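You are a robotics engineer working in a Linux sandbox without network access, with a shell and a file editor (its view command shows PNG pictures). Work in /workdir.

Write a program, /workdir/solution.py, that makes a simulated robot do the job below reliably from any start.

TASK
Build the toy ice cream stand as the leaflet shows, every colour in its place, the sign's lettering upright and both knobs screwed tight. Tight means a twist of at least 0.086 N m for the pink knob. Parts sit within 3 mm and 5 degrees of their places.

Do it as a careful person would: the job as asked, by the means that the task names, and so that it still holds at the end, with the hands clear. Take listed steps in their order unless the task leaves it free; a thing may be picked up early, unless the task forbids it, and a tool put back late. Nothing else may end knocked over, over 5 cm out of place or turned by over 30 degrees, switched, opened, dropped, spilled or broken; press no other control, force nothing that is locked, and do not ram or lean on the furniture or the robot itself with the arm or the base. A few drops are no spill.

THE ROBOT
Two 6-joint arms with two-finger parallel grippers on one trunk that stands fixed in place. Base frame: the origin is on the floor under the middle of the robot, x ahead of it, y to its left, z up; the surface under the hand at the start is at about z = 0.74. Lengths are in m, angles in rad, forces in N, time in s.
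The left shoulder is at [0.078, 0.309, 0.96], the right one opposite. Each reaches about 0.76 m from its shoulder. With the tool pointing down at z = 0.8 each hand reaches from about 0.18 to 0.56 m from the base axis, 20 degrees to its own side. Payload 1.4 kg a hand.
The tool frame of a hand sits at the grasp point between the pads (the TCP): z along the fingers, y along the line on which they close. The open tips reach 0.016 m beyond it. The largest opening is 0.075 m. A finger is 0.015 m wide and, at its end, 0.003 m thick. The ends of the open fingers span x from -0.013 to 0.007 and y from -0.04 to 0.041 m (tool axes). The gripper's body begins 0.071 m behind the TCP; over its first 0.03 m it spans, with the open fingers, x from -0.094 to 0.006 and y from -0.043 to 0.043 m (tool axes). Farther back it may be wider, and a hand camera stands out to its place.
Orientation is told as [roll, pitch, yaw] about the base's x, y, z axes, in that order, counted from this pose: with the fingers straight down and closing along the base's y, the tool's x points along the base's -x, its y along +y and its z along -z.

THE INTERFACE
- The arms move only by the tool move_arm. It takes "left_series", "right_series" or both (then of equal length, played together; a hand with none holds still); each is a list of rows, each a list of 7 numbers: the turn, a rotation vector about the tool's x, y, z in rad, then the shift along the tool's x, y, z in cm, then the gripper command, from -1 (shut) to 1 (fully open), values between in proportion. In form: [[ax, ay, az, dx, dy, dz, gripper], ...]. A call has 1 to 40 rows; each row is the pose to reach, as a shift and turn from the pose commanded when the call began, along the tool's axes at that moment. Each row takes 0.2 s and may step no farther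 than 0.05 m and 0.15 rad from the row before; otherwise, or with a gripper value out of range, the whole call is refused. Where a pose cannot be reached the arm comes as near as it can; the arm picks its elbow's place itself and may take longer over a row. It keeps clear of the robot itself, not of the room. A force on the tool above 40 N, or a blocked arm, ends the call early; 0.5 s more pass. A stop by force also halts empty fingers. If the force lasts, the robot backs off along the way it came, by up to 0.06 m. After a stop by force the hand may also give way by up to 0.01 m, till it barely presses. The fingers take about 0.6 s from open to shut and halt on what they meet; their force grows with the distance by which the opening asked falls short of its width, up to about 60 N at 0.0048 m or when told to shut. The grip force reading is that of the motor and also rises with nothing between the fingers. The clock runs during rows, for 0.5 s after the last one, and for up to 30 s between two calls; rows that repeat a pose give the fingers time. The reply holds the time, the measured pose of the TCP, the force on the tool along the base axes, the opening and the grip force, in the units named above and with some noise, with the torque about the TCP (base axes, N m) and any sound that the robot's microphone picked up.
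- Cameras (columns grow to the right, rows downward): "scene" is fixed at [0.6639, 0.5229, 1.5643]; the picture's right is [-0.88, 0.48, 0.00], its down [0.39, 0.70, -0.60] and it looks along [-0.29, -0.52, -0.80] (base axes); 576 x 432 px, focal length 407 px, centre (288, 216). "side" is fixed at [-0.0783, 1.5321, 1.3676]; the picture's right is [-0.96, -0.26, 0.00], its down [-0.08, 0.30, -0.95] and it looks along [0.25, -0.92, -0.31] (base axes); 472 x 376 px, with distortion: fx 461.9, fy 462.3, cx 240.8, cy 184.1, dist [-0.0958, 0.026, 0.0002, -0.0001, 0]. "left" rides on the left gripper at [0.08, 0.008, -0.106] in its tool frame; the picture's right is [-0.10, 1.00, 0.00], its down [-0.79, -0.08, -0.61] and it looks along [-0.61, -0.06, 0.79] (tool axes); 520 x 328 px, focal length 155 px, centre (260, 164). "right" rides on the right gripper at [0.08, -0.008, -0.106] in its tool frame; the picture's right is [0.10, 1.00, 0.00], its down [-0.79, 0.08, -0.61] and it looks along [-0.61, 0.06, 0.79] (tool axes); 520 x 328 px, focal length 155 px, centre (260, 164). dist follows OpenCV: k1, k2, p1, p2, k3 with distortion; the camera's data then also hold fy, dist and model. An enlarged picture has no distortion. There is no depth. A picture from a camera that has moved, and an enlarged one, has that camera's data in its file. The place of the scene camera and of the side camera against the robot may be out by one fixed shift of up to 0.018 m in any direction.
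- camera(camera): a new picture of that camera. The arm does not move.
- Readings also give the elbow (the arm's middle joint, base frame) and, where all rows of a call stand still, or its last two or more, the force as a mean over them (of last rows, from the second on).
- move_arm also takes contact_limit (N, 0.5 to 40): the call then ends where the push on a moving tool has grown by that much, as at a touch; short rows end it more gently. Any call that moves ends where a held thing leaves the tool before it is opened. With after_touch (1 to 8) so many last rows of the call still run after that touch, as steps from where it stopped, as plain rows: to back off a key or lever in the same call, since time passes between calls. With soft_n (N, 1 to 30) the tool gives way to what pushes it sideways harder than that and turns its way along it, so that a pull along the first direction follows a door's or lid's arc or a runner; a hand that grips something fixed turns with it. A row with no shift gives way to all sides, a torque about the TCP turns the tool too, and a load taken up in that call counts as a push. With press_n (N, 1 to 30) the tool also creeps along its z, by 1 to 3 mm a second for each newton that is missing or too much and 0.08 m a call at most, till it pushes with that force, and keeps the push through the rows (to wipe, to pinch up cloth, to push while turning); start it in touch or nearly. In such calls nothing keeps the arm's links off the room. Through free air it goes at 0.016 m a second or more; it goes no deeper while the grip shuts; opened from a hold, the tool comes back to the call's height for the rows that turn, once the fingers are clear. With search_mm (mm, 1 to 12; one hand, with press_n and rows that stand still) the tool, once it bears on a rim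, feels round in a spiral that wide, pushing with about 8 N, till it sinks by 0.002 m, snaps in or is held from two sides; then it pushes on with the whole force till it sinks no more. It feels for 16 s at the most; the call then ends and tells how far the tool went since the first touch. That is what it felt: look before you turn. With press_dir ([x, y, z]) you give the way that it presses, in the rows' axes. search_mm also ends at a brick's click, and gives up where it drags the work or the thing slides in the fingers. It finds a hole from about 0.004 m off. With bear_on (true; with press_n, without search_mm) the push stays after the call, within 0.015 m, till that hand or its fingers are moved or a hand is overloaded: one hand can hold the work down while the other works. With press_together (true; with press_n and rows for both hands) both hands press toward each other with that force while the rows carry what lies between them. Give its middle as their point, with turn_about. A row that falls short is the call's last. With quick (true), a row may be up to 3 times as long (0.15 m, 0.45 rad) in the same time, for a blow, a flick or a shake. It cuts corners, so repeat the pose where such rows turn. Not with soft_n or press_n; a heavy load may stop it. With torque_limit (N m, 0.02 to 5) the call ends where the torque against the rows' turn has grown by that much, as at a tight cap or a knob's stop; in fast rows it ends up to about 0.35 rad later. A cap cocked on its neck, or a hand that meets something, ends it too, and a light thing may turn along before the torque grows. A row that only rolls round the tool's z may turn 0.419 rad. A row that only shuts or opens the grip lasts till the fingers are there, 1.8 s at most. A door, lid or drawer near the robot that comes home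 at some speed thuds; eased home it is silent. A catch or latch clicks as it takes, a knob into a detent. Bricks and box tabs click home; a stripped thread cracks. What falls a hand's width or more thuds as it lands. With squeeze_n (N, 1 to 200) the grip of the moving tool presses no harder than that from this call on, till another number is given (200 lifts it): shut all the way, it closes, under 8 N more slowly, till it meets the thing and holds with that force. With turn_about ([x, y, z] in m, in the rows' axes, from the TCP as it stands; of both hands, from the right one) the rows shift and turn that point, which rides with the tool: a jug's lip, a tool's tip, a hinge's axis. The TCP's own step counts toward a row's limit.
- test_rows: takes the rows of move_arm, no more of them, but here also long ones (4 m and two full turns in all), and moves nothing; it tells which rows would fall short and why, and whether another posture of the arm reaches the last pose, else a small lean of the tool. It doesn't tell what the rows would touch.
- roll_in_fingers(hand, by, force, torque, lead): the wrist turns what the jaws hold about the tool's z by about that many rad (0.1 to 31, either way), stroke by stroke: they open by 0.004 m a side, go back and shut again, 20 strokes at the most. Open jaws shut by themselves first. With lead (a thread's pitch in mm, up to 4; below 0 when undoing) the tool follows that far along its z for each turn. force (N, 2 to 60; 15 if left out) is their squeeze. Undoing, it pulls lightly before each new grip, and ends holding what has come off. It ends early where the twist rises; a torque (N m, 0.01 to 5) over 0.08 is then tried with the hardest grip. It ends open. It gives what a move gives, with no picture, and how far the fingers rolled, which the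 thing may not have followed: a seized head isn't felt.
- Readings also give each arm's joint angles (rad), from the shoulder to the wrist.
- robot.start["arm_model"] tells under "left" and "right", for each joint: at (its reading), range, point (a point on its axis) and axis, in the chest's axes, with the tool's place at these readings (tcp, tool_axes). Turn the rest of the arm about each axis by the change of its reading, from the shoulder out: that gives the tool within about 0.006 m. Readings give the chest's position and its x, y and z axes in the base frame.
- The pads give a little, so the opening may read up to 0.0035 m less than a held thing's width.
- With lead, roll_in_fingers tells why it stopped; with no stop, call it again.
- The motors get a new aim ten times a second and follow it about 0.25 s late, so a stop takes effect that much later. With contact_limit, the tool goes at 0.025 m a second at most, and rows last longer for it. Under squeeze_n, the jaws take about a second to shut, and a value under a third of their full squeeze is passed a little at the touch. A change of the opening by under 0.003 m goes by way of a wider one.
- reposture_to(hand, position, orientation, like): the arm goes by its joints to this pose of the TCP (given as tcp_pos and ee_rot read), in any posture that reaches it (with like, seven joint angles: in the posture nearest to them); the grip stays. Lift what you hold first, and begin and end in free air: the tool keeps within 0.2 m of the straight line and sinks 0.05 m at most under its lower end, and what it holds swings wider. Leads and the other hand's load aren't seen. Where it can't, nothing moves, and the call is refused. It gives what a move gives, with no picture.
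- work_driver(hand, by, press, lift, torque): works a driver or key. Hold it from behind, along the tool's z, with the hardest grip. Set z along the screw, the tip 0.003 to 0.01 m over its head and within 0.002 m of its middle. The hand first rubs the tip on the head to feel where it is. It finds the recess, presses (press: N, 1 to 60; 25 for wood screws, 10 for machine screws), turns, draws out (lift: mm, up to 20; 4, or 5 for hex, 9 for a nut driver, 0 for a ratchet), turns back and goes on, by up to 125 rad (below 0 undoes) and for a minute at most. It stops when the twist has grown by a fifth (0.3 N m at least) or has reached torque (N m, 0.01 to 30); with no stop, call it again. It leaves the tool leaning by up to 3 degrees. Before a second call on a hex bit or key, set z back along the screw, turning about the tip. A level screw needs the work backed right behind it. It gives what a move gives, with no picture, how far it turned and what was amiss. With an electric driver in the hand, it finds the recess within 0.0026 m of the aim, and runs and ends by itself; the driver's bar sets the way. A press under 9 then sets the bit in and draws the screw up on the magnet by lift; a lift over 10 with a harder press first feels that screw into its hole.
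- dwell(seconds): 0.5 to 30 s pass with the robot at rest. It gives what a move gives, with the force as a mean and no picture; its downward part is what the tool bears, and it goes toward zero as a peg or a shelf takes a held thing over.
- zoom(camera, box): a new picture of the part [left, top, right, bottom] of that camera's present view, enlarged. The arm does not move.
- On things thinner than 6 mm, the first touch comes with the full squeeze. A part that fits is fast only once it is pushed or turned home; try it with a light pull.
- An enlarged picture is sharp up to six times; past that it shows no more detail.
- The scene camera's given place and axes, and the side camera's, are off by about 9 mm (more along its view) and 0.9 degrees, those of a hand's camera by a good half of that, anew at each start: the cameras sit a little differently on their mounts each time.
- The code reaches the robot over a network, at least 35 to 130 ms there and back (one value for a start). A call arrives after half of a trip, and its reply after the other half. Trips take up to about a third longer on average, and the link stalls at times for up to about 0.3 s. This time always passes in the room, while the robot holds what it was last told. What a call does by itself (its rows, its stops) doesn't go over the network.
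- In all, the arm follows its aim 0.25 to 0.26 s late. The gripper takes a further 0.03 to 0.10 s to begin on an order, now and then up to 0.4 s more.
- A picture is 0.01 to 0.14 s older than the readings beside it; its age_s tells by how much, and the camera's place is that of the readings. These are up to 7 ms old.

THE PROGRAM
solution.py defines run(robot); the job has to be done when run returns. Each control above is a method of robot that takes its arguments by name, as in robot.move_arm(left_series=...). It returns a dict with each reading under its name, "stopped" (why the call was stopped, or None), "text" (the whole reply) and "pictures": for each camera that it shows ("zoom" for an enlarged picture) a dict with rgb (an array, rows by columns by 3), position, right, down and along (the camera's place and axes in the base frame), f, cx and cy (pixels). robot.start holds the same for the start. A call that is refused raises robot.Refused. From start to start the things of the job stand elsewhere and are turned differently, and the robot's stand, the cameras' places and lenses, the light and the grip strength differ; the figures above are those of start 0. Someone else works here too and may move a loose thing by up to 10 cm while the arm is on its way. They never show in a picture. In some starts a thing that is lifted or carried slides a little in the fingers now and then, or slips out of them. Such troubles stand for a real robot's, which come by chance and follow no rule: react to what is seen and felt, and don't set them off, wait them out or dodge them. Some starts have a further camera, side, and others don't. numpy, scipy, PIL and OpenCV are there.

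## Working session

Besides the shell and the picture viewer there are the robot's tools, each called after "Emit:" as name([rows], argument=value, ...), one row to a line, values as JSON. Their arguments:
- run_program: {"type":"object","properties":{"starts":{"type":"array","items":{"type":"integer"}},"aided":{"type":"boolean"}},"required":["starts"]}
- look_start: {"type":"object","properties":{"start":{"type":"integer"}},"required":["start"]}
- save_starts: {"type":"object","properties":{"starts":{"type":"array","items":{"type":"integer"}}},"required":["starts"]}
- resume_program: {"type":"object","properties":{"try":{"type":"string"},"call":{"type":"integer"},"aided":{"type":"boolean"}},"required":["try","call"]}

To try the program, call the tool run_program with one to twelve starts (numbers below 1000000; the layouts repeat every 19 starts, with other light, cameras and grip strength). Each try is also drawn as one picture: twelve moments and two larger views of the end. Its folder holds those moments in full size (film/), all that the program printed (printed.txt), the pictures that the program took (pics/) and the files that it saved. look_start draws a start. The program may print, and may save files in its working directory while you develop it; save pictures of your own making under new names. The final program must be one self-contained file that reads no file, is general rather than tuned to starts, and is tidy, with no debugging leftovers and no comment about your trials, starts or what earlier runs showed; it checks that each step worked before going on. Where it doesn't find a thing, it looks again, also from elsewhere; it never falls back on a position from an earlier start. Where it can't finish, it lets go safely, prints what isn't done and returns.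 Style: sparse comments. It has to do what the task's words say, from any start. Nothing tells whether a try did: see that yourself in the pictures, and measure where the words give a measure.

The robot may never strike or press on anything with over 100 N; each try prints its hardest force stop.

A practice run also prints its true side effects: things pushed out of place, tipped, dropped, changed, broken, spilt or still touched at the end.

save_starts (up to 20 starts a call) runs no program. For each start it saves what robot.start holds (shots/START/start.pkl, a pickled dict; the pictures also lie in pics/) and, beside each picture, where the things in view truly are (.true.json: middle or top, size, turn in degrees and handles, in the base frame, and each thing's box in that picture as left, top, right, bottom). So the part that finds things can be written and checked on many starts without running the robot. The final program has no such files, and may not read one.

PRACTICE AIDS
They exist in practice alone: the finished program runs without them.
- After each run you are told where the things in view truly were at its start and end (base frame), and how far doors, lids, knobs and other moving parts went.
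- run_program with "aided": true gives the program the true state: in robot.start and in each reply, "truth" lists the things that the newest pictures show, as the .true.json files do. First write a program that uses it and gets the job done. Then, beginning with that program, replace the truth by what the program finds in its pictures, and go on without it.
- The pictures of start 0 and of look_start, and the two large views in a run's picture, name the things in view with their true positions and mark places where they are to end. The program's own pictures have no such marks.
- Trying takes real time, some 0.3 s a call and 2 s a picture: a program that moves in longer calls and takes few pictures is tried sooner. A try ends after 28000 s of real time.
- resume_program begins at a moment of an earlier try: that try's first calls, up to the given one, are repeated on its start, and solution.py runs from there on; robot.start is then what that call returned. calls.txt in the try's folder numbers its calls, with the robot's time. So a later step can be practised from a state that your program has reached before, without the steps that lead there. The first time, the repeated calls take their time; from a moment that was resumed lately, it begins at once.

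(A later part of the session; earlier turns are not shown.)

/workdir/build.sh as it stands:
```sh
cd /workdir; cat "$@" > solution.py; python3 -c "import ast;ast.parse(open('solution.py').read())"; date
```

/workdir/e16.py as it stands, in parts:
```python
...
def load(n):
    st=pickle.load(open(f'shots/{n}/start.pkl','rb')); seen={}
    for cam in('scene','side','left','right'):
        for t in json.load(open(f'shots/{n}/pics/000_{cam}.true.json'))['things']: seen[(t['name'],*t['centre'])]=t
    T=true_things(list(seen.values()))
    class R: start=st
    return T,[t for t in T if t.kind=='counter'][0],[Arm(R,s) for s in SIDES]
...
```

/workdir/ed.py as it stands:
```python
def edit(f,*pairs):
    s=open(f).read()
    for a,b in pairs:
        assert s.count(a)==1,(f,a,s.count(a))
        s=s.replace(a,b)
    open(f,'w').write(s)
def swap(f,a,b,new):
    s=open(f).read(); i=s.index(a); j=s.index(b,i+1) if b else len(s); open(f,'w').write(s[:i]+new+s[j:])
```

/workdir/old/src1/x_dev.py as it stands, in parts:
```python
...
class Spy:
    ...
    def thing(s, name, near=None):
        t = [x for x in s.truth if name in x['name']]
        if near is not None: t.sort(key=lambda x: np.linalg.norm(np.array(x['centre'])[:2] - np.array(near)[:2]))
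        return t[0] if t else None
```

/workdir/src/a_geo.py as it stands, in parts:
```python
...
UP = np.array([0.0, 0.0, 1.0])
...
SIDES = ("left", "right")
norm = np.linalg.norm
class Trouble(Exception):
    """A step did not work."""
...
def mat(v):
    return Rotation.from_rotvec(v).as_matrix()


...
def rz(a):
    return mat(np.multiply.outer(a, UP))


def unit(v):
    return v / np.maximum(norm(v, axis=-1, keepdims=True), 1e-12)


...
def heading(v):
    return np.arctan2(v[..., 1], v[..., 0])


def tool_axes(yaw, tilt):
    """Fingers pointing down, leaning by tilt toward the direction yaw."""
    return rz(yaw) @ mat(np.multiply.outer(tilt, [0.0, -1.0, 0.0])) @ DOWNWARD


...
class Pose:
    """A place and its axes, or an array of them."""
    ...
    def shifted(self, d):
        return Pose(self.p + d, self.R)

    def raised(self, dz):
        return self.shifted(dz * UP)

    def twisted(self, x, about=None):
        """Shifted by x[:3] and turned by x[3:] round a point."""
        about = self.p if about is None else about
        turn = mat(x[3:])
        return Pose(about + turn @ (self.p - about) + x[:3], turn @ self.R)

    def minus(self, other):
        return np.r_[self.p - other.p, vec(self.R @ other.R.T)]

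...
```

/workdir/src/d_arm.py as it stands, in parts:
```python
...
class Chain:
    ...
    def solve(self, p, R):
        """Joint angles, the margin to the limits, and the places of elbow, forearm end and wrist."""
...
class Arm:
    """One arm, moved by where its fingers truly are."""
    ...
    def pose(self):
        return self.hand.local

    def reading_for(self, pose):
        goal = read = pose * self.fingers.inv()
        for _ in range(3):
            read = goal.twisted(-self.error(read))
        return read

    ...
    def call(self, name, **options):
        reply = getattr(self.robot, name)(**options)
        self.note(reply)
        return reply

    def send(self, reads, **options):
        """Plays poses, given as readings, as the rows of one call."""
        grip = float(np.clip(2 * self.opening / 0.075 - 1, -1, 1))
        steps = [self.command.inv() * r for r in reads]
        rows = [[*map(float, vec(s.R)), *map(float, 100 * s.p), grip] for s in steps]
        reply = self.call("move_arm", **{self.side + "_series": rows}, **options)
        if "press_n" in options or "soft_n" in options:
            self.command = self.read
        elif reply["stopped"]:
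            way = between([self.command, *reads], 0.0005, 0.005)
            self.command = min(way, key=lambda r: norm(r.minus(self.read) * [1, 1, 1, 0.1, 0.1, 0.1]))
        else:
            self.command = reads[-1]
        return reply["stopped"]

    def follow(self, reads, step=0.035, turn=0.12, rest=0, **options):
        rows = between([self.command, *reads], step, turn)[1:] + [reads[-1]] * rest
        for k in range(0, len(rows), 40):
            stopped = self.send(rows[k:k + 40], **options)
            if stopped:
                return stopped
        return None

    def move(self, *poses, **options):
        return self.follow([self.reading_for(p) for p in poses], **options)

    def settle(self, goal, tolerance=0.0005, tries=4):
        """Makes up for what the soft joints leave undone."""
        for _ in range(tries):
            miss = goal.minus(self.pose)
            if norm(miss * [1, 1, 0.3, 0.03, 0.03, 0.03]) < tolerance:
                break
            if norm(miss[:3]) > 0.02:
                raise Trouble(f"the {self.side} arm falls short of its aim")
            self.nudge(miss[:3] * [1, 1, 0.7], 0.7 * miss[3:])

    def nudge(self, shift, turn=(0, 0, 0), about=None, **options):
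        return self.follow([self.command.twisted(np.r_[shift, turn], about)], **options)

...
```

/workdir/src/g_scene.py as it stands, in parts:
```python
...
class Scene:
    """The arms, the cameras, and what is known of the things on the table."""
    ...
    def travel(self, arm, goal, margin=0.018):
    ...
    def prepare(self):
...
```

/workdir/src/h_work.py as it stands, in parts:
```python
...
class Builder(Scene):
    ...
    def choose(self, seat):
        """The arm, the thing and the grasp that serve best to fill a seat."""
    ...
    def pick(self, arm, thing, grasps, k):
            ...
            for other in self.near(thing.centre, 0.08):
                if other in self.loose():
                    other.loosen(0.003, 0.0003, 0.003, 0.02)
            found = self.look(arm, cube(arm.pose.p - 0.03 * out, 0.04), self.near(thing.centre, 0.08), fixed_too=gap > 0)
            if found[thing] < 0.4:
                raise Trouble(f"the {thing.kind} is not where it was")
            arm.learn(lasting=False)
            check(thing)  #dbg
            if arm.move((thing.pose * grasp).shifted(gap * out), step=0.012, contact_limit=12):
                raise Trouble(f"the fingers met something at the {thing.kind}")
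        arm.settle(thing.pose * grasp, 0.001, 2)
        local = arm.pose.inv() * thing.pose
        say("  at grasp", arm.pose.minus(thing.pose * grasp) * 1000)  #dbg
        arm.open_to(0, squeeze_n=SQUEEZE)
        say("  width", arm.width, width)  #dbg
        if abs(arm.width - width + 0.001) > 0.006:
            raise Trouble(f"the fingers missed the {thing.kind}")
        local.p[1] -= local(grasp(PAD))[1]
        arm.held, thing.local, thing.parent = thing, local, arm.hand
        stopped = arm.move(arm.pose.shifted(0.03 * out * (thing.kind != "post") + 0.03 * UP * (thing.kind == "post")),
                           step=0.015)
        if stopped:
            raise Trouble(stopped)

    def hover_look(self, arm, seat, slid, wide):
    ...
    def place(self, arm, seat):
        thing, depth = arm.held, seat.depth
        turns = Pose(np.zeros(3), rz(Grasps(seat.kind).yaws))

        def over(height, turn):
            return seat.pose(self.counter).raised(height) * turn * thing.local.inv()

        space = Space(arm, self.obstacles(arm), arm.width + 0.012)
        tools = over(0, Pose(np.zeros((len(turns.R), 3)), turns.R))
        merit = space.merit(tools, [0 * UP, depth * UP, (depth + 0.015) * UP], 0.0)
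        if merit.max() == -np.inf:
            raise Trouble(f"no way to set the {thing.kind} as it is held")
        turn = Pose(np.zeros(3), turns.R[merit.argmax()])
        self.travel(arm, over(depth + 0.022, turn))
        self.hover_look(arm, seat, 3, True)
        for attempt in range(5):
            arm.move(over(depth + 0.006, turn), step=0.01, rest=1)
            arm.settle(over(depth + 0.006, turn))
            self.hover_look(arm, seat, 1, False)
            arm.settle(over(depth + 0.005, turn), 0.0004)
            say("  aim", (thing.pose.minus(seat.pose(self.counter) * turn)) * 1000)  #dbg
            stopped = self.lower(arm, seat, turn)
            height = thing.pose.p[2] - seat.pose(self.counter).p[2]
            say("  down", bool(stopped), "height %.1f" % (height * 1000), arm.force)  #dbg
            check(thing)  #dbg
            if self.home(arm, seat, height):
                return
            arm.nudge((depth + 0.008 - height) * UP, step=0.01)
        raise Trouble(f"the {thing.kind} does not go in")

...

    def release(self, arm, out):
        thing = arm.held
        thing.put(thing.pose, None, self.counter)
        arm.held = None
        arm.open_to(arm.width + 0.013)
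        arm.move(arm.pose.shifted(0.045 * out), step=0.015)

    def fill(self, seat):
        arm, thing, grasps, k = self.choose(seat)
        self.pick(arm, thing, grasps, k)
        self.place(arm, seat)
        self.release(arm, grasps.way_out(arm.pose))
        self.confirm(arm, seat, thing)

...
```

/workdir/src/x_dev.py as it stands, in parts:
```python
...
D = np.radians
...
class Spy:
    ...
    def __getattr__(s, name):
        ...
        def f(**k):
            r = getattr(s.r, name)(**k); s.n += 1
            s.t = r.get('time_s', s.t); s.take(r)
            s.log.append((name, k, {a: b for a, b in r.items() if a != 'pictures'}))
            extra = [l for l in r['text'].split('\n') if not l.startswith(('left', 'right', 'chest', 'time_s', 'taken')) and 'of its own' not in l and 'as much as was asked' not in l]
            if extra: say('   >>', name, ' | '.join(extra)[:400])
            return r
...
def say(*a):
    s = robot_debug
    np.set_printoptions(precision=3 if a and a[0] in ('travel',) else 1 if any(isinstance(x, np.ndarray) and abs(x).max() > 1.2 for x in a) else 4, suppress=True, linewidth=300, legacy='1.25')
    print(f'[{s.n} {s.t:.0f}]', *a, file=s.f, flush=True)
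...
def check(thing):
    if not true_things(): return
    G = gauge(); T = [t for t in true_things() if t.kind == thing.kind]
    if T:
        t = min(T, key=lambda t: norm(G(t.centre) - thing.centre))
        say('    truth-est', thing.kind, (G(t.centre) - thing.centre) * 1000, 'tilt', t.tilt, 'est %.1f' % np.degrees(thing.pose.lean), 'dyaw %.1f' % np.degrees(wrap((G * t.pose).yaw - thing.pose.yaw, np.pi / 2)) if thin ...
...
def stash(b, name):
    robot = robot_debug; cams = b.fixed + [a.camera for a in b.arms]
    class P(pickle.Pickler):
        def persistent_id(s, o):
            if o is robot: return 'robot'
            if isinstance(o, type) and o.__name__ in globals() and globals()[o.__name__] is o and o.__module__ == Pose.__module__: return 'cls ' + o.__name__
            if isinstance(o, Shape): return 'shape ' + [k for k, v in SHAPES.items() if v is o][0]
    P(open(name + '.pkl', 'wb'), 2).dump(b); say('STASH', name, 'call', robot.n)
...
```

```bash
cd /workdir; cat > e20.py <<'EOF'
exec(open('lg.py').read())
log,vs=pickle.load(open('runs/014_start7/log.pkl','rb')); st=pickle.load(open('shots/7/start.pkl','rb'))
class R:
    start=st
    def move_arm(s,**k): return s.reply
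r=R(); arms={s:Arm(r,s) for s in SIDES}; np.set_printoptions(precision=1)
prev={}
for i,(n,k,rep) in enumerate(log):
    if n!='move_arm': continue
    s='left' if 'left_series' in k else 'right'; a=arms[s]; rows=np.array(k[s+'_series']); r.reply=rep
    c0=a.command; reads=[c0*Pose(x[3:6]/100,mat(x[:3])) for x in rows]; q0=a.chain.solve(c0.p,c0.R)[0]; r0=a.chain.solve(a.read.p,a.read.R)[0]
    stp=a.send(reads); qc=a.chain.solve(a.command.p,a.command.R)[0]; qr=a.chain.solve(a.read.p,a.read.R)[0]
    if 67<i<100 or 146<i<182: print(i+1,s[0],len(rows),'S' if stp else ' ','dq',(qc-q0)*1000,'lag',(qc-qr)*1000,'xyz',(a.command.p-a.read.p)*1000,'F',a.force)
EOF
python3 e20.py | sed 's/  */ /g'
```

```text
69 l 12 dq [ 133.5 715.5 -1161.2 734.6 -178.1 -1035. ] lag [ 3.5 6.2 -11.8 5.3 2.1 -2.6] xyz [ 0.4 -2.1 0.3] F [-0.6 2. -0.4]
74 l 3 dq [ -2.4 53.6 -15.7 -4.7 -0.2 -13. ] lag [ 1.9 5.2 -4.3 -1.5 2.2 -2.6] xyz [ 0.5 -1.2 -1.2] F [-2. 3. -0.4]
75 l 1 dq [ 1.7 5.1 -5.5 -0.1 1.5 -1.6] lag [ 3. 0.6 1.1 -2.6 3.7 -4.8] xyz [-0.2 -0.9 -0.5] F [-0.5 1.8 0.4]
76 l 1 dq [ 1.4 -4.2 6.5 -2.8 1.4 -2.1] lag [ 4.2 -2. 5.5 -4.4 5.4 -2.5] xyz [-0.9 -0.5 -0.5] F [ 1.8 -1.6 0.1]
77 l 1 dq [ 1.3 -2.9 4.7 -1.8 1.7 1. ] lag [ 1.4 -4.8 7.5 -6.5 0. -0.5] xyz [-0.6 -0.3 0.3] F [-1.6 1.7 -0.3]
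78 l 1 dq [-2. -1.9 1.2 -1.3 -3.2 1.6] lag [-0.6 -5.1 -5.2 4.6 -3.2 1.2] xyz [ 0.6 -0.9 3.5] F [ 0. 0.4 -0.9]
81 l 1 dq [ -1.1 10.9 -27.5 13.8 -4.7 7.9] lag [ -1. 5.4 -13.7 9. -1.7 2.8] xyz [ 1. -0.7 1. ] F [-4.9 5.1 -0.2]
82 l 1 dq [-1.9 -3.8 11.7 -4.9 -0.6 1.8] lag [-0.8 -1.7 3.1 -4.7 -2.9 -0.8] xyz [ 0.2 -0.4 0.1] F [-2.3 1.1 0.1]
83 l 1 dq [ -0.9 -5. 13.5 -10.7 -1.1 -1.7] lag [ -1.5 -6.6 14.3 -10.7 -4. -4.1] xyz [-0.6 0.6 -0.6] F [ 0.5 -0.7 0. ]
84 l 1 dq [-0.8 -5.2 12.4 -7.6 -1.2 -2.8] lag [-2.1 -6.5 1.2 -1.5 -0.1 -3.1] xyz [1.4 0. 2.6] F [ 4.7 -4.5 -1.3]
85 l 1 S dq [ 0. 6.6 10.9 -17.4 0. 0. ] lag [ -1.2 -4.7 9.8 -23.2 -0.6 -3.5] xyz [ 2.8 -2. -0.2] F [-4.1 3.6 -0.6]
86 l 1 dq [ 0. -9.8 -16.7 26.5 0. 0. ] lag [-2.3 -8.1 -9.3 3.6 -0.5 -4.8] xyz [ 3.1 -1.6 5.9] F [-1.6 0.6 -0.8]
87 l 2 dq [ 1.5 8.6 -9.2 3.5 3.7 3. ] lag [ 1.2 0.9 -14.1 9. 3.5 -2. ] xyz [ 1.6 -1.4 3.1] F [ 0.6 -0.3 -1. ]
88 l 1 dq [ 0.3 3.2 -14.1 8.1 2.4 -1.8] lag [ 1.1 1.5 -5.1 3.8 6.3 -2.6] xyz [0.8 0. 0.5] F [-0.5 1.8 -0.1]
89 l 1 dq [ 0.1 -2.9 9.2 -4.1 2.7 -1. ] lag [-0.5 0.9 -4.6 5.8 1.9 -4.7] xyz [0.4 0.3 0.7] F [ 1.4 -1.4 0.3]
90 l 1 dq [-0.1 -0.2 1.2 0.7 -2.3 -1. ] lag [-0.6 -1.5 0.6 0.2 1.5 -3.4] xyz [0.4 0.3 0.5] F [0.9 0.4 0. ]
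93 l 1 dq [ 0.1 10.6 -14.8 4. -0.6 2.2] lag [ -0.6 8.8 -12.8 7.5 -1.1 -2.6] xyz [ 0.9 -0.7 -0.7] F [-1.8 2.4 -0.4]
94 l 1 dq [ 0.1 -2.9 10.6 -7.7 -1.1 1. ] lag [-1.4 4.6 -2.2 3.9 -2. -1.4] xyz [-0.3 0.8 -1.5] F [-0.1 -0.1 0.1]
95 l 1 dq [-0.4 -4.7 12.1 -5.4 -1. 1. ] lag [-0.9 -3.9 4.8 -6.1 -1.7 -0.4] xyz [ 0.5 -0.3 0.6] F [-2.3 2.1 -1. ]
96 l 1 dq [-0.1 -3.9 3.1 -6.6 0. 0.9] lag [-1.7 -6.7 4.2 -6.3 -3.5 0.7] xyz [ 0.9 -0.6 2. ] F [-2.1 1.8 -1.3]
97 l 1 dq [ 0. 32.9 45.6 -78.5 0. 0. ] lag [-2.6 2.6 7. -6.4 -3. -0.9] xyz [-0.3 1.2 -2.8] F [ 1.2 -0.4 -0.8]
98 l 3 dq [0. 0. 0. 0. 0. 0.] lag [-3.2 3.3 -1.7 -0.3 -3.1 -0.9] xyz [ 0.8 0.5 -1. ] F [ 0.9 -0.3 -0.1]
99 l 4 dq [ 3.1 -51.2 -99.9 149.8 4.1 0.8] lag [ 2.3 -4. -7. 7.5 0.9 2.3] xyz [-0.2 -1. 3.5] F [ 5.1 -4.3 0.1]
148 r 10 dq [ 658.5 97.3 -267.1 294.4 563.4 1113.8] lag [ -4.1 14.7 -20.6 8.4 3.8 6.5] xyz [ 3.3 -0.5 -1.3] F [-2.1 -2.9 -1.3]
153 r 3 dq [ -0.3 -12.7 75.8 -64. 3. 18.3] lag [ -4.8 1.6 -15.5 4.4 5.3 8.3] xyz [ 3.9 -0.6 4. ] F [-1.9 -2. -1.2]
154 r 1 dq [ -7.2 4.8 -16.7 4.2 3. 3.3] lag [-6.2 3.3 0.1 -6.8 4. 6.4] xyz [ 3.6 -1.7 -1.1] F [1.4 3.6 0. ]
155 r 1 dq [-4.1 -3.3 15.6 -9.8 0.4 0.8] lag [ -9.5 4.9 -20.2 6.2 -3.7 0.7] xyz [ 4.9 -1.4 3.4] F [-4.8 -6. -2.9]
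156 r 1 dq [ -2.6 4.5 -16.9 9.7 -5.2 -2.6] lag [ -6.9 9. -22.9 12.1 -6.6 0.3] xyz [ 3. -0.6 1.8] F [-3.9 -4.2 -1.9]
157 r 1 dq [ 2.4 0.8 -1.3 5.2 -2.9 0.2] lag [ -6.3 10. -18.6 6.8 -2.4 -1.3] xyz [ 3.4 -0.8 0.4] F [-4.2 -5.5 -3.6]
161 r 1 dq [ 4.6 2.7 3.5 -6.9 -0.1 -4.1] lag [ -1.4 10.2 -11.1 -0.5 0.2 -0.5] xyz [ 2.1 0.9 -1.6] F [ 0.2 -1.4 -1. ]
162 r 1 dq [ 4.5 -0.4 6.9 -5. 2.1 0.3] lag [ -4. 9. -17.7 8.1 -4. 3.1] xyz [2.2 0.2 0.4] F [2.2 3. 0.5]
163 r 1 dq [ 0.1 -1. -2.4 4.1 -2.6 2. ] lag [ -3.8 4.7 -17.5 8.4 -5.2 1.7] xyz [2. 0.4 2.5] F [1.9 1.9 0.1]
164 r 1 dq [-0.1 -2.8 -1.3 1.7 -1.8 -0.6] lag [ -3.5 4.3 -22.9 11.2 -6.2 2.8] xyz [2.2 1.1 4.2] F [-0.2 -0.8 -0.3]
165 r 1 S dq [ 0. -1.4 19.9 -18.5 0. 0. ] lag [-3.1 4. -7.3 0.6 -8.9 1.6] xyz [1.1 0.9 0. ] F [-1.7 -2.3 -0.9]
166 r 1 dq [ -0. 1.9 -25.9 24. 0. -0. ] lag [ -3.5 6.6 -33.1 22.9 -6.9 0.8] xyz [1.7 0.7 5.5] F [2.8 3.7 1. ]
167 r 2 dq [ 3.3 -6.4 18.6 -9.1 4.4 -2.2] lag [ -1. 3.5 -16.3 5.1 -2.1 0.3] xyz [1.8 1.5 3. ] F [-1.6 -0.8 -1.7]
168 r 1 dq [ -0.5 6.5 -18.2 6.3 -1.5 0.3] lag [ -1.1 5.9 -22.5 14.6 0. 4.1] xyz [1.4 0.7 3.3] F [1.2 0.6 0.9]
169 r 1 dq [-0.6 -1.8 -0.8 4.7 1. 2.4] lag [ -3.2 4.3 -26.2 13.6 -0.1 1.3] xyz [2.8 0.5 5.2] F [-4.6 -5.1 -2. ]
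170 r 1 dq [-1.8 1.5 -7.9 2.7 -0.1 -1.6] lag [ -3.7 7. -19.4 8.1 -1.5 -3.9] xyz [ 2.6 -0. 2. ] F [-3.7 -4.3 -1.6]
171 r 1 dq [-1.6 -0.6 7.1 -4.7 -1.1 -4. ] lag [ -6.2 7.2 -24.6 11.9 -3.7 -0.3] xyz [ 3.4 -0.4 3.3] F [2.1 2.6 0.9]
175 r 1 dq [-2.3 3.2 -5.1 0.1 -1.6 -1.7] lag [ -5.8 10.2 -27.5 12.5 -3. -3.9] xyz [ 3.6 -0.2 2.7] F [-1.5 -1.7 -1.3]
176 r 1 dq [-2. 1. 0.4 -0.2 1.1 -1. ] lag [ -6.7 11.8 -28. 14.4 -2.9 -3.2] xyz [ 3.7 -0.8 1.9] F [0.4 0.1 0.3]
177 r 1 dq [-0.8 1.1 0.3 1.2 0.6 0.7] lag [ -5.9 13.5 -36.6 21.4 -0.2 -0.4] xyz [ 3.8 -0.6 3.4] F [3.7 3.8 0.4]
178 r 1 dq [ 0.8 2.9 -8.3 6.3 2.2 2.5] lag [ -4.4 14.4 -42.2 24.2 2.3 3.4] xyz [4. 0.2 4.6] F [-6. -5.3 -3. ]
179 r 1 S dq [ 0. -2.2 27.6 -25.4 0. 0. ] lag [ -6. 12.2 -20.3 4.8 1. 2.2] xyz [ 4.3 -0.4 0. ] F [-0.9 -0.8 -1. ]
180 r 1 dq [ 0. 2.2 -27.4 25.2 0. 0. ] lag [ -5.3 11.1 -11. 2.2 0.5 1.4] xyz [ 3. -1.1 -2.2] F [2.1 2. 0.1]
181 r 2 dq [ 6.8 -12.9 30. -14.9 1. 1.5] lag [-2.3 -1.8 -5.8 -2. 0.9 0.3] xyz [2.2 0.2 2.9] F [ 1.7 0.3 -0.7]
182 r 1 dq [ 0.3 2. -9.3 0.7 0.6 0.3] lag [ -3.5 2.6 -15. 3.4 -1.7 0.3] xyz [2.8 0.5 3.2] F [0.7 1. 0.3]
```

```bash
cd /workdir; cat > exp.py <<'EOF'
@guarded
def run(robot):
    a=Arm(robot,'right'); a.move(Pose([.28,-.25,1.0],tool_axes(0,.1)))
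    def err(): 
        e=(a.read.p-a.command.p)*1000; return '%.1f,%.1f,%.1f'%(e@rad,e@np.cross(UP,rad),e[2])
    for p,t in(([.33,-.05,.87],20),([.42,.03,.9],25),([.47,.03,.93],35)):
        P=Pose(p,tool_axes(heading(np.array(p)-a.chain.base),D(t))); rad=unit((P.p-a.chain.base)*[1,1,0])
        a.move(Pose([p[0],p[1],1.0],tool_axes(P.yaw+np.pi,D(40))),P.raised(.02),rest=1); a.move(P,step=.01); o=[err()]
        for k in range(8): a.call('dwell',seconds=.5); o.append(err())
        say('dwell',' | '.join(o))
        for rep in range(2):
            a.move(P.raised(.03)); o=[]
            for k in range(7): a.nudge(-.005*UP); o.append(err())
            say('steps',' | '.join(o))
        for step in(.02,.005,.002):
            o=[]
            for k in range(4): a.move(P.raised(.015)); a.move(P,step=step); o.append(err())
            say('rep',step,' | '.join(o))
        for d in(rad,np.cross(UP,rad)):
            o=[]
            for s in(.001,-.001,.002,-.002):
                a.move(P.raised(.02)); a.move(P.raised(.008),step=.005); e=err(); a.move(P.shifted(d*s).raised(.006),P.shifted(d*s),step=.004); o.append(e+' > '+err())
            say('corr',' | '.join(o))
        a.move(Pose([p[0],p[1],1.0],tool_axes(P.yaw+np.pi,D(40))))
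EOF
bash build.sh src/[a-w]_*.py src/x_dev.py exp.py
```

```text
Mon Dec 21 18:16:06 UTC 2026
```

Emit:
run_program(starts=[7], aided=true)

```text
start 7: the program ran to its end; ended at 229 s after 226 calls; force stops 0; side effects: none; picture: runs/015_start7/film.png
truly, at the start (base frame, m): toy ice cream counter middle [0.411, -0.085, 0.758], turned -95.0 degrees; toy cone middle [0.284, 0.148, 0.773], turned -29.0 degrees; pink toy scoop middle [0.354, -0.462, 0.762], turned 80.0 degrees; brown toy scoop middle [0.439, -0.461, 0.762], turned -94.0 degrees; toy cream swirl middle [0.572, 0.09, 0.757], turned 120.0 degrees; toy cone middle [0.624, -0.094, 0.773], turned 30.0 degrees; yellow toy scoop middle [0.475, 0.147, 0.762], turned 15.0 degrees; green toy scoop middle [0.385, 0.151, 0.762], turned -56.0 degrees; toy cherry middle [0.265, -0.296, 0.754], turned -7.0 degrees; toy cone middle [0.256, 0.281, 0.773], turned 35.0 degrees; blue toy scoop middle [0.45, -0.298, 0.762], turned -16.0 degrees; purple toy scoop middle [0.352, 0.265, 0.762], turned 145.0 degrees; toy toffee stick middle [0.351, -0.323, 0.759], turned 168.0 degrees; green post middle [0.583, -0.231, 0.851], turned -63.0 degrees; green post middle [0.609, -0.28, 0.851], turned -63.0 degrees; ice cream sign middle [0.255, -0.101, 0.76], turned -92.0 degrees
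truly, at the end (base frame, m): toy ice cream counter middle [0.411, -0.085, 0.758], turned -95.0 degrees; toy cone middle [0.284, 0.148, 0.773], turned -29.0 degrees; pink toy scoop middle [0.354, -0.462, 0.762], turned 80.0 degrees; brown toy scoop middle [0.439, -0.461, 0.762], turned -94.0 degrees; toy cream swirl middle [0.572, 0.09, 0.757], turned 120.0 degrees; toy cone middle [0.624, -0.094, 0.773], turned 30.0 degrees; yellow toy scoop middle [0.475, 0.147, 0.762], turned 15.0 degrees; green toy scoop middle [0.385, 0.151, 0.762], turned -56.0 degrees; toy cherry middle [0.265, -0.296, 0.754], turned -7.0 degrees; toy cone middle [0.256, 0.281, 0.773], turned 35.0 degrees; blue toy scoop middle [0.45, -0.298, 0.762], turned -16.0 degrees; purple toy scoop middle [0.352, 0.265, 0.762], turned 145.0 degrees; toy toffee stick middle [0.351, -0.323, 0.759], turned 168.0 degrees; green post middle [0.583, -0.231, 0.851], turned -63.0 degrees; green post middle [0.609, -0.28, 0.851], turned -63.0 degrees; ice cream sign middle [0.255, -0.101, 0.76], turned -92.0 degrees
```

```bash
cd /workdir; cat $(ls -d runs/* | tail -1)/dbg.txt | cut -c1-220 | head -150
```

```text
[11 13] dwell -7.2,-8.9,116.7 | -7.1,-8.8,116.0 | -7.2,-8.8,116.0 | -7.2,-8.8,115.9 | -7.2,-8.8,115.9 | -7.2,-8.8,115.8 | -7.2,-8.8,115.8 | -7.2,-8.8,115.8 | -7.2,-8.8,115.7
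[19 19] steps -10.9,-9.1,101.5 | -9.9,-8.1,100.6 | -8.7,-8.1,100.8 | -7.2,-8.6,104.9 | -4.3,-8.5,107.6 | -2.9,-8.6,110.5 | -3.0,-8.5,115.5
[27 25] steps -10.7,-8.8,102.9 | -9.9,-8.6,102.1 | -8.7,-8.5,101.8 | -7.0,-8.4,102.2 | -5.0,-8.6,105.6 | -3.7,-8.8,109.5 | -3.7,-8.7,114.5
[35 31] rep 0.02 -5.9,-9.0,110.6 | -5.9,-7.8,110.7 | -5.7,-7.6,111.3 | -5.2,-8.4,111.3
[43 40] rep 0.005 -6.2,-8.0,111.0 | -5.8,-7.4,111.5 | -5.9,-7.6,111.3 | -6.7,-8.0,111.3
[51 51] rep 0.002 -6.5,-8.0,110.7 | -5.9,-7.9,111.5 | -5.5,-8.5,111.5 | -6.1,-8.0,111.4
[63 64] corr -8.6,-8.8,108.5 > -5.5,-7.8,112.6 | -7.9,-7.3,107.9 > -5.1,-7.5,110.9 | -8.5,-7.8,108.0 > -7.1,-8.0,111.8 | -8.0,-8.2,107.5 > -5.8,-7.1,109.2
[75 76] corr -8.3,-7.9,107.7 > -6.1,-8.2,111.3 | -8.1,-7.7,108.2 > -6.2,-7.4,111.1 | -7.8,-8.2,108.1 > -6.5,-8.5,111.9 | -8.3,-7.8,108.0 > -6.2,-8.1,110.2
[86 88] dwell -127.7,-8.3,211.3 | -127.7,-8.3,211.4 | -127.6,-8.4,211.4 | -127.6,-8.4,211.5 | -127.5,-8.3,211.5 | -127.5,-8.3,211.5 | -127.5,-8.3,211.6 | -127.5,-8.3,211.6 | -127.5,-8.3,211.7
[94 94] steps -141.1,-8.0,209.9 | -139.1,-8.5,210.2 | -136.4,-8.6,211.2 | -133.0,-8.7,212.1 | -130.7,-9.2,213.0 | -128.2,-8.6,213.7 | -128.3,-8.7,218.7
[102 101] steps -143.5,-8.4,213.9 | -141.5,-8.1,214.3 | -139.0,-8.7,215.2 | -135.9,-8.5,216.5 | -133.2,-9.2,216.7 | -130.7,-9.3,217.7 | -128.5,-9.3,218.4
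[110 107] rep 0.02 -131.9,-9.2,218.4 | -131.6,-9.2,218.6 | -131.0,-9.9,218.7 | -130.7,-9.4,219.4
[118 115] rep 0.005 -130.7,-9.8,217.6 | -130.5,-8.6,218.7 | -130.8,-9.2,219.2 | -130.5,-9.3,219.0
[126 127] rep 0.002 -131.0,-8.4,218.8 | -131.4,-9.5,218.4 | -131.1,-9.5,219.0 | -130.7,-8.8,219.1
[138 139] corr -135.3,-9.1,217.2 > -131.5,-9.4,218.9 | -134.9,-8.5,216.0 > -130.8,-8.9,217.7 | -135.9,-8.9,216.1 > -131.2,-8.3,217.6 | -134.8,-9.8,216.7 > -130.2,-9.0,217.5
[150 152] corr -135.2,-9.8,217.6 > -130.7,-9.4,218.1 | -135.8,-8.7,216.8 > -131.0,-8.4,217.9 | -135.6,-9.1,215.7 > -130.5,-9.9,218.5 | -135.4,-8.7,216.0 > -131.1,-9.0,217.8
[161 164] dwell -157.7,-21.1,237.5 | -157.7,-21.1,237.5 | -157.7,-21.1,237.4 | -157.6,-21.0,237.4 | -157.6,-21.0,237.3 | -157.6,-21.0,237.3 | -157.6,-21.0,237.3 | -157.6,-21.0,237.2 | -157.6,-21.0,237.2
[169 170] steps -170.2,-21.4,234.7 | -167.7,-21.5,234.7 | -165.5,-21.5,234.5 | -162.8,-22.0,235.9 | -160.3,-21.2,235.7 | -157.9,-21.3,236.9 | -157.8,-21.5,241.9
[177 177] steps -172.2,-21.1,235.8 | -170.5,-21.4,236.8 | -168.0,-21.1,238.7 | -165.1,-21.0,239.0 | -162.5,-21.4,239.4 | -159.8,-21.5,241.3 | -158.1,-21.1,242.2
[185 183] rep 0.02 -160.2,-21.0,242.3 | -160.3,-20.5,242.1 | -159.8,-22.0,241.7 | -159.9,-21.0,241.8
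[193 191] rep 0.005 -160.0,-21.0,242.0 | -160.1,-21.4,241.6 | -160.1,-21.3,242.1 | -160.5,-21.0,241.8
[201 203] rep 0.002 -159.9,-20.5,240.4 | -160.5,-20.6,242.0 | -160.6,-20.9,241.5 | -160.2,-20.9,241.4
[213 216] corr -164.2,-20.7,239.5 > -160.9,-21.9,242.3 | -165.1,-21.3,239.7 > -159.7,-21.2,241.3 | -164.2,-21.9,240.2 > -160.7,-20.9,242.3 | -164.7,-20.9,240.4 > -159.2,-21.1,240.0
[225 228] corr -164.5,-21.9,239.9 > -160.2,-20.9,241.4 | -164.0,-21.6,239.9 > -159.7,-20.2,242.2 | -164.3,-20.9,239.6 > -160.9,-21.4,242.0 | -164.7,-20.3,240.8 > -160.5,-20.7,241.4
[226 229] real 241 s
```

```bash
cd /workdir; python3 - <<'EOF'
exec(open('lg.py').read())
log,vs=pickle.load(open('runs/015_start7/log.pkl','rb'))
for i in (0,1,2): print(log[i][2]['stopped'],len(log[i][1]['right_series']),[l for l in log[i][2]['text'].split('\n') if not l.startswith(('left','chest'))])
EOF
```

```text
None 1 ['time_s: 0.8', 'right_tcp_pos: [0.2789, -0.2501, 1.0006]', 'right_ee_rot: [0.007, -0.1, -0.002]', 'right_force: [-1.4, 0.3, -1.4]', 'right_torque: [0.02, -0.01, 0.06]', 'right_width: 0.0749', 'right_gripper_force: 0.1', 'right_joint angles: [0.195, -0.105, 0.0, 1.831, 1.316, 1.583, 0.195]', 'right_elbow: [0.054, -0.3005, 1.2209]', "right joints allow a turn about the tool's z of: [1.92, -2.443]"]
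None 13 ['time_s: 3.0', 'right_tcp_pos: [0.3267, -0.0659, 1.0014]', 'right_ee_rot: [0.021, -0.661, 0.673]', 'right_force: [-0.5, -0.9, 0.8]', 'right_torque: [0.01, -0.03, -0.03]', 'right_width: 0.0749', 'right_gripper_force: 0.1', 'right_joint angles: [0.719, -0.117, 0.0, 1.944, 0.651, 1.578, 0.035]', 'right_elbow: [0.0515, -0.3033, 1.2207]', 'right hand out of reach, approached as far as the arm can: row 8 (row 8: the arm would meet the other arm; short by 0.015 m and 0.07 rad)', "right joints allow a turn about the tool's z of: [0.0, -0.175]"]
None 3 ['time_s: 4.2', 'right_tcp_pos: [0.3308, -0.0614, 0.9867]', 'right_ee_rot: [0.021, -0.669, 0.676]', 'right_force: [-1.0, -0.5, 2.6]', 'right_torque: [0.08, 0.05, 0.04]', 'right_width: 0.0749', 'right_gripper_force: 0.1', 'right_joint angles: [0.721, -0.096, 0.0, 1.986, 0.581, 1.578, 0.037]', 'right_elbow: [0.0534, -0.303, 1.2219]', "right joints allow a turn about the tool's z of: [2.094, -2.094]"]
```

```bash
cd /workdir; python3 - <<'EOF'
exec(open('ed.py').read())
swap('src/d_arm.py','    def settle(','    def nudge','''    def advance(self, *poses, step=0.008, **options):
        """Moves by what is missing to these poses, so that the lag of the soft joints cancels."""
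        lag = self.command.minus(self.read)
        return self.follow([self.reading_for(p).twisted(lag) for p in poses], step, **options)

''')
edit('src/d_arm.py',('''        if "press_n" in options or "soft_n" in options:
            self.command = self.read
''','''        if "out of reach" in reply["text"]:
            self.command = self.read
            return reply["stopped"] or f"the {self.side} arm fell short"
        if "press_n" in options or "soft_n" in options:
            self.command = self.read
'''))
edit('src/x_dev.py',("if not l.startswith(('left', 'right', 'chest', 'time_s', 'taken'))","if not l.startswith(('left_', 'right_', 'chest', 'time_s', 'taken')) and 'joints allow' not in l"))
edit('src/h_work.py',('''            if arm.move((thing.pose * grasp).shifted(gap * out), step=0.012, contact_limit=12):
                raise Trouble(f"the fingers met something at the {thing.kind}")
        arm.settle(thing.pose * grasp, 0.001, 2)
''','''            goal = (thing.pose * grasp).shifted(gap * out)
            if arm.advance(goal.shifted(0.016 * out), goal) or norm(arm.pose.p - goal.p) > 0.008:
                raise Trouble(f"the fingers did not get to the {thing.kind}")
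'''),
('''        stopped = arm.move(arm.pose.shifted(0.03 * out * (thing.kind != "post") + 0.03 * UP * (thing.kind == "post")),
                           step=0.015)
''','''        stopped = arm.nudge(0.035 * (UP if thing.kind == "post" else out), step=0.012)
'''),
("arm.move(arm.pose.shifted(0.045 * out), step=0.015)","arm.nudge(0.045 * out, step=0.015)"))
swap('src/h_work.py','        self.travel(arm, over(depth + 0.022','    def release','''        self.travel(arm, over(depth + 0.024, turn))
        self.hover_look(arm, seat, 3, True)
        for attempt in range(7):
            aside = 0.0013 * (attempt > 1) * rz(2.5 * attempt)[0]
            arm.advance(over(depth + 0.018, turn).shifted(aside), over(depth + 0.008, turn).shifted(aside))
            self.hover_look(arm, seat, 1, False)
            say("  aim", (thing.pose.minus(seat.pose(self.counter) * turn)) * 1000)  #dbg
            goal = over(depth, turn).shifted(aside)
            arm.advance(goal.raised(0.005), goal.raised(-0.013), step=0.004)
            height = thing.pose.p[2] - seat.pose(self.counter).p[2]
            say("  down", (thing.pose.minus(seat.pose(self.counter) * turn)) * 1000, arm.force)  #dbg
            check(thing)  #dbg
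            if height < depth - 0.006:
                if thing.kind != "knob":
                    arm.nudge(-(height + 0.003) * UP, step=0.005)
                say("  home", (thing.pose.minus(seat.pose(self.counter) * turn)) * 1000, arm.force)  #dbg
                return
            if thing.kind == "knob":
                return
            arm.nudge(0.037 * UP, step=0.012)
        raise Trouble(f"the {thing.kind} does not go in")

''')
EOF
cat > exp.py <<'EOF'
Scene.recognise=aided_recognise
@guarded
def run(robot):
    b=Builder(robot); b.prepare(); stash(b,'prep')
    for i in (12,13,14):
        b.fill(b.seats[i]); stash(b,'s%d'%i)
    seat=b.seats[15]; arm,thing,g,k=b.choose(seat); b.pick(arm,thing,g,k); stash(b,'held'); b.place(arm,seat); stash(b,'on')
EOF
bash build.sh src/[a-w]_*.py src/x_dev.py exp.py
```

```text
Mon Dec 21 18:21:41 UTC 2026
```

Emit:
run_program(starts=[7,6], aided=true)

```text
start 7: the program ran to its end; ended at 188 s after 153 calls; force stops 0; side effects: ices knob1 is still touched; picture: runs/016_start7/film.png
truly, at the start (base frame, m): toy ice cream counter middle [0.411, -0.085, 0.758], turned -95.0 degrees; toy cone middle [0.284, 0.148, 0.773], turned -29.0 degrees; pink toy scoop middle [0.354, -0.462, 0.762], turned 80.0 degrees; brown toy scoop middle [0.439, -0.461, 0.762], turned -94.0 degrees; toy cream swirl middle [0.572, 0.09, 0.757], turned 120.0 degrees; toy cone middle [0.624, -0.094, 0.773], turned 30.0 degrees; yellow toy scoop middle [0.475, 0.147, 0.762], turned 15.0 degrees; green toy scoop middle [0.385, 0.151, 0.762], turned -56.0 degrees; toy cherry middle [0.265, -0.296, 0.754], turned -7.0 degrees; toy cone middle [0.256, 0.281, 0.773], turned 35.0 degrees; blue toy scoop middle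 [0.45, -0.298, 0.762], turned -16.0 degrees; purple toy scoop middle [0.352, 0.265, 0.762], turned 145.0 degrees; toy toffee stick middle [0.351, -0.323, 0.759], turned 168.0 degrees; green post middle [0.583, -0.231, 0.851], turned -63.0 degrees; green post middle [0.609, -0.28, 0.851], turned -63.0 degrees; ice cream sign middle [0.255, -0.101, 0.76], turned -92.0 degrees
truly, at the end (base frame, m): toy ice cream counter middle [0.411, -0.085, 0.758], turned -95.0 degrees; toy cone middle [0.284, 0.148, 0.773], turned -29.0 degrees; pink toy scoop middle [0.354, -0.462, 0.762], turned 80.0 degrees; brown toy scoop middle [0.439, -0.461, 0.762], turned -94.0 degrees; toy cream swirl middle [0.572, 0.09, 0.757], turned 120.0 degrees; toy cone middle [0.624, -0.094, 0.773], turned 30.0 degrees; yellow toy scoop middle [0.475, 0.147, 0.762], turned 15.0 degrees; green toy scoop middle [0.385, 0.151, 0.762], turned -56.0 degrees; toy cherry middle [0.265, -0.296, 0.754], turned -7.0 degrees; toy cone middle [0.256, 0.281, 0.773], turned 35.0 degrees; blue toy scoop middle [0.45, -0.298, 0.762], turned -16.0 degrees; purple toy scoop middle [0.352, 0.265, 0.762], turned 145.0 degrees; toy toffee stick middle [0.351, -0.323, 0.759], turned 168.0 degrees; green post middle [0.465, 0.029, 0.864], turned -94.0 degrees; green post middle [0.444, -0.206, 0.864], turned -95.0 degrees; ice cream sign middle [0.454, -0.089, 0.938], turned -95.0 degrees

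start 6: the program ran to its end; ended at 139 s after 110 calls; force stops 0; side effects: none; picture: runs/016_start6/film.png
truly, at the start (base frame, m): toy ice cream counter middle [0.389, -0.009, 0.758], turned 91.0 degrees; toy cone middle [0.504, -0.025, 0.773], turned -2.0 degrees; pink toy scoop middle [0.304, -0.21, 0.762], turned 70.0 degrees; brown toy scoop middle [0.614, -0.282, 0.762], turned 154.0 degrees; toy cream swirl middle [0.617, -0.037, 0.757], turned -41.0 degrees; toy cone middle [0.277, -0.365, 0.773], turned 71.0 degrees; yellow toy scoop middle [0.568, 0.162, 0.762], turned -66.0 degrees; green toy scoop middle [0.259, 0.184, 0.762], turned -69.0 degrees; toy cherry middle [0.236, -0.134, 0.754], turned 124.0 degrees; toy cone middle [0.389, 0.24, 0.773], turned -166.0 degrees; blue toy scoop middle [0.544, -0.366, 0.762], turned 176.0 degrees; purple toy scoop middle [0.313, 0.34, 0.762], turned -5.0 degrees; toy toffee stick middle [0.536, -0.175, 0.759], turned -29.0 degrees; green post middle [0.403, -0.227, 0.851], turned -70.0 degrees; green post middle [0.422, -0.28, 0.851], turned -70.0 degrees; ice cream sign middle [0.285, -0.03, 0.76], turned -90.0 degrees
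truly, at the end (base frame, m): toy ice cream counter middle [0.389, -0.009, 0.758], turned 91.0 degrees; toy cone middle [0.504, -0.025, 0.773], turned -2.0 degrees; pink toy scoop middle [0.304, -0.21, 0.762], turned 70.0 degrees; brown toy scoop middle [0.614, -0.282, 0.762], turned 154.0 degrees; toy cream swirl middle [0.617, -0.037, 0.757], turned -41.0 degrees; toy cone middle [0.277, -0.365, 0.773], turned 71.0 degrees; yellow toy scoop middle [0.568, 0.162, 0.762], turned -66.0 degrees; green toy scoop middle [0.259, 0.184, 0.762], turned -69.0 degrees; toy cherry middle [0.236, -0.134, 0.754], turned 124.0 degrees; toy cone middle [0.389, 0.24, 0.773], turned -166.0 degrees; blue toy scoop middle [0.544, -0.366, 0.762], turned 176.0 degrees; purple toy scoop middle [0.313, 0.34, 0.762], turned -5.0 degrees; toy toffee stick middle [0.536, -0.175, 0.759], turned -29.0 degrees; green post middle [0.347, -0.128, 0.864], turned 93.0 degrees; green post middle [0.341, 0.107, 0.864], turned -88.0 degrees; ice cream sign middle [0.285, -0.03, 0.76], turned -90.0 degrees
^^^^^^^^^^^^^^^^^^
  File "solution.py", line 1326, in pick
    self.travel(arm, (thing.pose * grasp).shifted(0.05 * out))
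    ~~~~~~~~~~~^^^^^^^^^^^^^^^^^^^^^^^^^^^^^^^^^^^^^^^^^^^^^^^
  File "solution.py", line 1080, in travel
    raise Trouble(stopped)
<run_path>.Trouble: the left arm fell short
```

```bash
cd /workdir; for r in $(ls -d runs/* | tail -2); do echo $r; sed -n '/STASH prep/,$p' $r/dbg.txt | grep -v -e travel -e 'at grasp' | awk '/look/{l=$0;next}{print}' | cut -c1-150 | sed 's/  */ /g'; done
```

```text
runs/016_start6
[58 70] STASH prep call 58
[58 70] choose post right 4.2 (0, 9) tilt 30.0
[62 78] truth-est post [ 1.2 -0.3 -0.1] tilt 0 est 0.1 dyaw 0.3 age 0
[64 81] truth-est post [ 1.4 -0.9 -0.1] tilt 0 est 0.1 dyaw -0.2 age 0
[66 84] width 0.0172 0.018
[72 91] truth-est post [ 0.2581 -0.246 0.0837] tilt 1 est 0.7 dyaw 0.8 age 0
[76 94] truth-est post [ 0.3974 -0.0505 0.006 ] tilt 0 est 0.2 dyaw 1.6 age 0
[76 94] aim [ 1.5 0.8 28. -0.1 -4.3 -9.9]
[77 98] down [-0.8 0.9 4.5 -0.1 3. 4. ] [ 0. -0.6 0.4]
[77 98] truth-est post [ 0.9104 -1.1117 -0.493 ] tilt 0 est 0.2 dyaw 1.8 age 0
[78 99] home [-1. 0.7 0.1 -0.2 3. 5.8] [3.4 1.2 3. ]
[83 102] confirm [ -0.4 0.2 4.4 2.4 -2. -17. ]
[83 102] truth-est post [ 1. -0.2 -4.4] tilt 0 est 0.2 dyaw 3.0 age 0
[83 102] STASH s12 call 83
[83 102] choose post right 4.5 (1, 9) tilt 30.0
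[87 109] truth-est post [ 1.3 0.3 -0.2] tilt 0 est 0.1 dyaw 1.3 age 0
[89 111] truth-est post [-0.0655 -1.0808 -0.3507] tilt 0 est 0.2 dyaw 0.5 age 0
[91 114] width 0.0173 0.018
[97 119] truth-est post [-0.201 -0.4505 -0.5889] tilt 1 est 0.6 dyaw 0.6 age 0
[101 122] truth-est post [-0.2092 0.2732 -0.5176] tilt 0 est 0.2 dyaw 0.7 age 0
[101 122] aim [-1.4 0.1 23.5 -4.1 1.2 5.2]
[102 125] down [-0.2 1. 6.5 1.1 -2.7 2.9] [-0.3 1.1 -0.1]
[102 125] truth-est post [ 0.0396 -1.0457 -0.5284] tilt 0 est 0.2 dyaw 0.8 age 0
[103 126] home [-0.3 0.2 -0. 1.2 -3.6 2.3] [0.1 2.6 3.9]
[108 129] confirm [ -0.3 -0.2 4.3 1.4 5.5 -3137.8]
[108 129] truth-est post [-1. -0.7 -4.3] tilt 0 est 0.2 dyaw 0.8 age 0
[108 129] STASH s13 call 108
[108 129] choose sign left 4.0 (0, 217) tilt 25.0
[110 139] >> move_arm left hand out of reach, approached as far as the arm can: row 7 (row 7: the arm would meet the robot's body; short by 0.009 m
[110 139] Traceback (most recent call last):
 File "solution.py", line 1507, in run
 try: go(robot)
 ~~^^^^^^^
 File "solution.py", line 1516, in run
 b.fill(b.seats[i]); stash(b,'s%d'%i)
 ~~~~~~^^^^^^^^^^^^
 File "solution.py", line 1409, in fill
 self.pick(arm, thing, grasps, k)
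 ~~~~~~~~~^^^^^^^^^^^^^^^^^^^^^^^
 File "solution.py", line 1326, in pick
 ~~~~~~~~~~~^^^^^^^^^^^^^^^^^^^^^^^^^^^^^^^^^^^^^^^^^^^^^^^
 raise Trouble(stopped)
<run_path>.Trouble: the left arm fell short

[110 139] real 254 s
runs/016_start7
[58 66] STASH prep call 58
[58 66] choose post right 3.8 (1, 9) tilt 30.0
[62 70] truth-est post [-1.3 -2. -0.1] tilt 0 est 0.2 dyaw -0.8 age 0
[64 73] truth-est post [-0.1 -1.8 -0.1] tilt 0 est 0.1 dyaw -0.5 age 0
[66 76] width 0.017 0.018
[72 80] truth-est post [ 0.9661 0.2528 -0.5163] tilt 0 est 0.4 dyaw -1.2 age 0
[76 83] truth-est post [ 0.8838 0.6483 -0.1361] tilt 1 est 0.6 dyaw -1.1 age 0
[76 83] aim [-2.4 -0.8 25.1 -4.2 8.9 1.5]
[77 86] down [ 0.8 -0. 1.6 -1.8 0.3 -1.7] [ 0.2 1.3 -0.2]
[77 86] truth-est post [ 0.558 0.1295 -0.5972] tilt 0 est 0.1 dyaw -0.9 age 0
[78 86] home [ 0.7 -0.2 -0.3 -1.8 0.4 -1.1] [2.9 3.8 3.3]
[83 89] confirm [ 0.3 0.1 4. -0.6 -2.9 6.1]
[83 89] truth-est post [ 0.4 0.1 -4. ] tilt 0 est 0.2 dyaw -1.3 age 0
[83 89] STASH s12 call 83
[83 89] choose post right 4.5 (1, 9) tilt 30.0
[87 108] truth-est post [ 0.4 -3. -0.2] tilt 0 est 0.1 dyaw 0.1 age 0
[89 110] truth-est post [ 0.2 -3.3 -0.2] tilt 0 est 0.1 dyaw 0.1 age 0
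[91 114] width 0.0173 0.018
[97 118] truth-est post [-0.4623 0.0421 0.6553] tilt 1 est 0.6 dyaw 0.4 age 0
[101 120] truth-est post [0.2042 0.2224 0.0493] tilt 1 est 0.7 dyaw 0.8 age 0
[101 120] aim [ 2. 2.5 30. 3.1 -11.5 2.8]
[102 123] down [ 0.6 0.3 5.7 -0.3 -2.1 0.1] [ 0.8 0.5 -0.4]
[102 123] truth-est post [-0.3912 -0.946 0.3182] tilt 0 est 0.1 dyaw -0.0 age 0
[103 124] home [ 0.8 0.1 -0.5 -1.4 -2.1 -0.9] [3. 1.2 2.9]
[108 127] confirm [ 0. -0.1 4. -1.4 -1.7 -4.3]
[108 127] truth-est post [ 0.1 -0.6 -4. ] tilt 0 est 0.1 dyaw 0.2 age 0
[108 127] STASH s13 call 108
[108 127] choose sign right 3.5 (1, 258) tilt 40.0
[112 134] truth-est sign [0.9113 0.5725 0.1652] tilt 0 est 0.7 dyaw -0.1 age 0
[114 136] truth-est sign [0.4 1.8 0.2] tilt 0 est 0.7 dyaw 0.0 age 0
[116 139] width 0.0218 0.022
[122 146] truth-est sign [ 0.6778 0.5453 -0.6249] tilt 1 est 1.2 dyaw -0.1 age 0
[126 148] truth-est sign [ 0.884 0.5172 -0.5775] tilt 0 est 0.9 dyaw 0.1 age 0
[126 148] aim [-0.3 0.5 61.6 -4.3 15.3 -0.9]
[127 151] down [ 0.4 1.5 42. 2.6 4.8 -0.5] [-2.3 -1. -3.6]
[127 151] truth-est sign [-0.7 -1.3 -1. ] tilt 0 est 0.3 dyaw 0.1 age 0
[128 154] home [ 1.9 1.5 5.1 4.7 -7.7 -4.2] [ 2.3 -0.2 2.9]
[133 157] confirm [-0.1 -0.5 4.4 1.1 18.7 -2.6]
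[133 157] truth-est sign [ 0.5994 0.5959 -0.4088] tilt 0 est 1.1 dyaw 0.2 age 0
[133 157] STASH s14 call 133
[133 157] choose knob left 2.9 (40, 29) tilt 35.0
[142 174] width 0.029 0.031
[143 175] STASH held call 143
[152 184] aim [ 0.4 0. 24.1 -8.1 1.8 2.6]
[153 188] down [ -1.3 -0.7 15.4 -11.6 -6.3 4.7] [ 2. -0.5 4.9]
[153 188] STASH on call 153
[153 188] real 352 s
```

```bash
cd /workdir; r=runs/016_start7; ls $r/*.jpg | tail -5; python3 -c "
import cv2,numpy as np,glob
f=sorted(glob.glob('$r/L*.jpg')); ims=[cv2.imread(x) for x in (f[-7],f[-2],f[-1])]; w=1400
cv2.imwrite('v/a.png',np.vstack([np.pad(i,((0,0),(0,max(0,w-i.shape[1])),(0,0)))[:,:w] for i in ims]))"; grep -A1 'choose sign' runs/016_start6/dbg.txt; grep travel runs/016_start6/dbg.txt | tail -2; grep look $r/dbg.txt | tail -9 | cut -c1-200
```

```text
runs/016_start7/L0133.jpg
runs/016_start7/L0138.jpg
runs/016_start7/L0140.jpg
runs/016_start7/L0148.jpg
runs/016_start7/L0152.jpg
[108 129] choose sign left 4.0 (0, 217) tilt 25.0
[108 129] travel right [array([0.295, 0.082, 0.964]), array([ 0.251, -0.149,  0.973]), array([ 0.24, -0.42,  1.  ])]
    self.travel(arm, (thing.pose * grasp).shifted(0.05 * out))
  File "solution.py", line 1080, in travel
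[112 134]   look sign:0.69[90, 209, 109] hand [-0.3 -0.1  0.6 -2.7  0.5  0.4]
[114 136]   look sign:0.96[116] hand [-0.1463  0.1834  0.302  -0.2231  0.6341  0.1431]
[122 146]   look sign:0.72[99, 66, 242, 225] post:0.84[0, 0, 105, 28] post:0.83[0, 0, 24, 87] hand [-0.8 -0.4  3.1 -2.8  7.  -0.7]
[126 148]   look sign:0.72[103, 230, 225] post:0.94[0, 93, 26] post:0.94[0, 19, 81] hand [ 0.5 -0.3 -0.5  0.1  5.8 -0.7]
[133 157]   look sign:0.75[94, 255, 254] hand [ 0.8  0.1 -0.7 -1.4  0.7 -1. ]
[138 168]   look swirl:0.79[38, 42, 35] knob:0.97[45, 65, 29] hand [-1.  -1.1  0.1 -2.5  1.6  0.2]
[140 170]   look swirl:0.59[41] knob:0.85[47] hand [-0.0128 -0.1668  0.0792 -0.3654  0.2299  0.0946]
[148 182]   look knob:0.81[33, 0, 46, 33] post:0.75[25, 72, 30, 29] sign:0.67[62, 60, 91, 264] hand [-1.  -1.7  3.3  1.5  8.  -2.5]
[152 184]   look knob:0.83[52, 44, 31] post:0.68[13, 14, 24] sign:0.67[74, 84, 258] hand [ 0.3 -0.4 -0.6  2.6  3.2  1. ]
```

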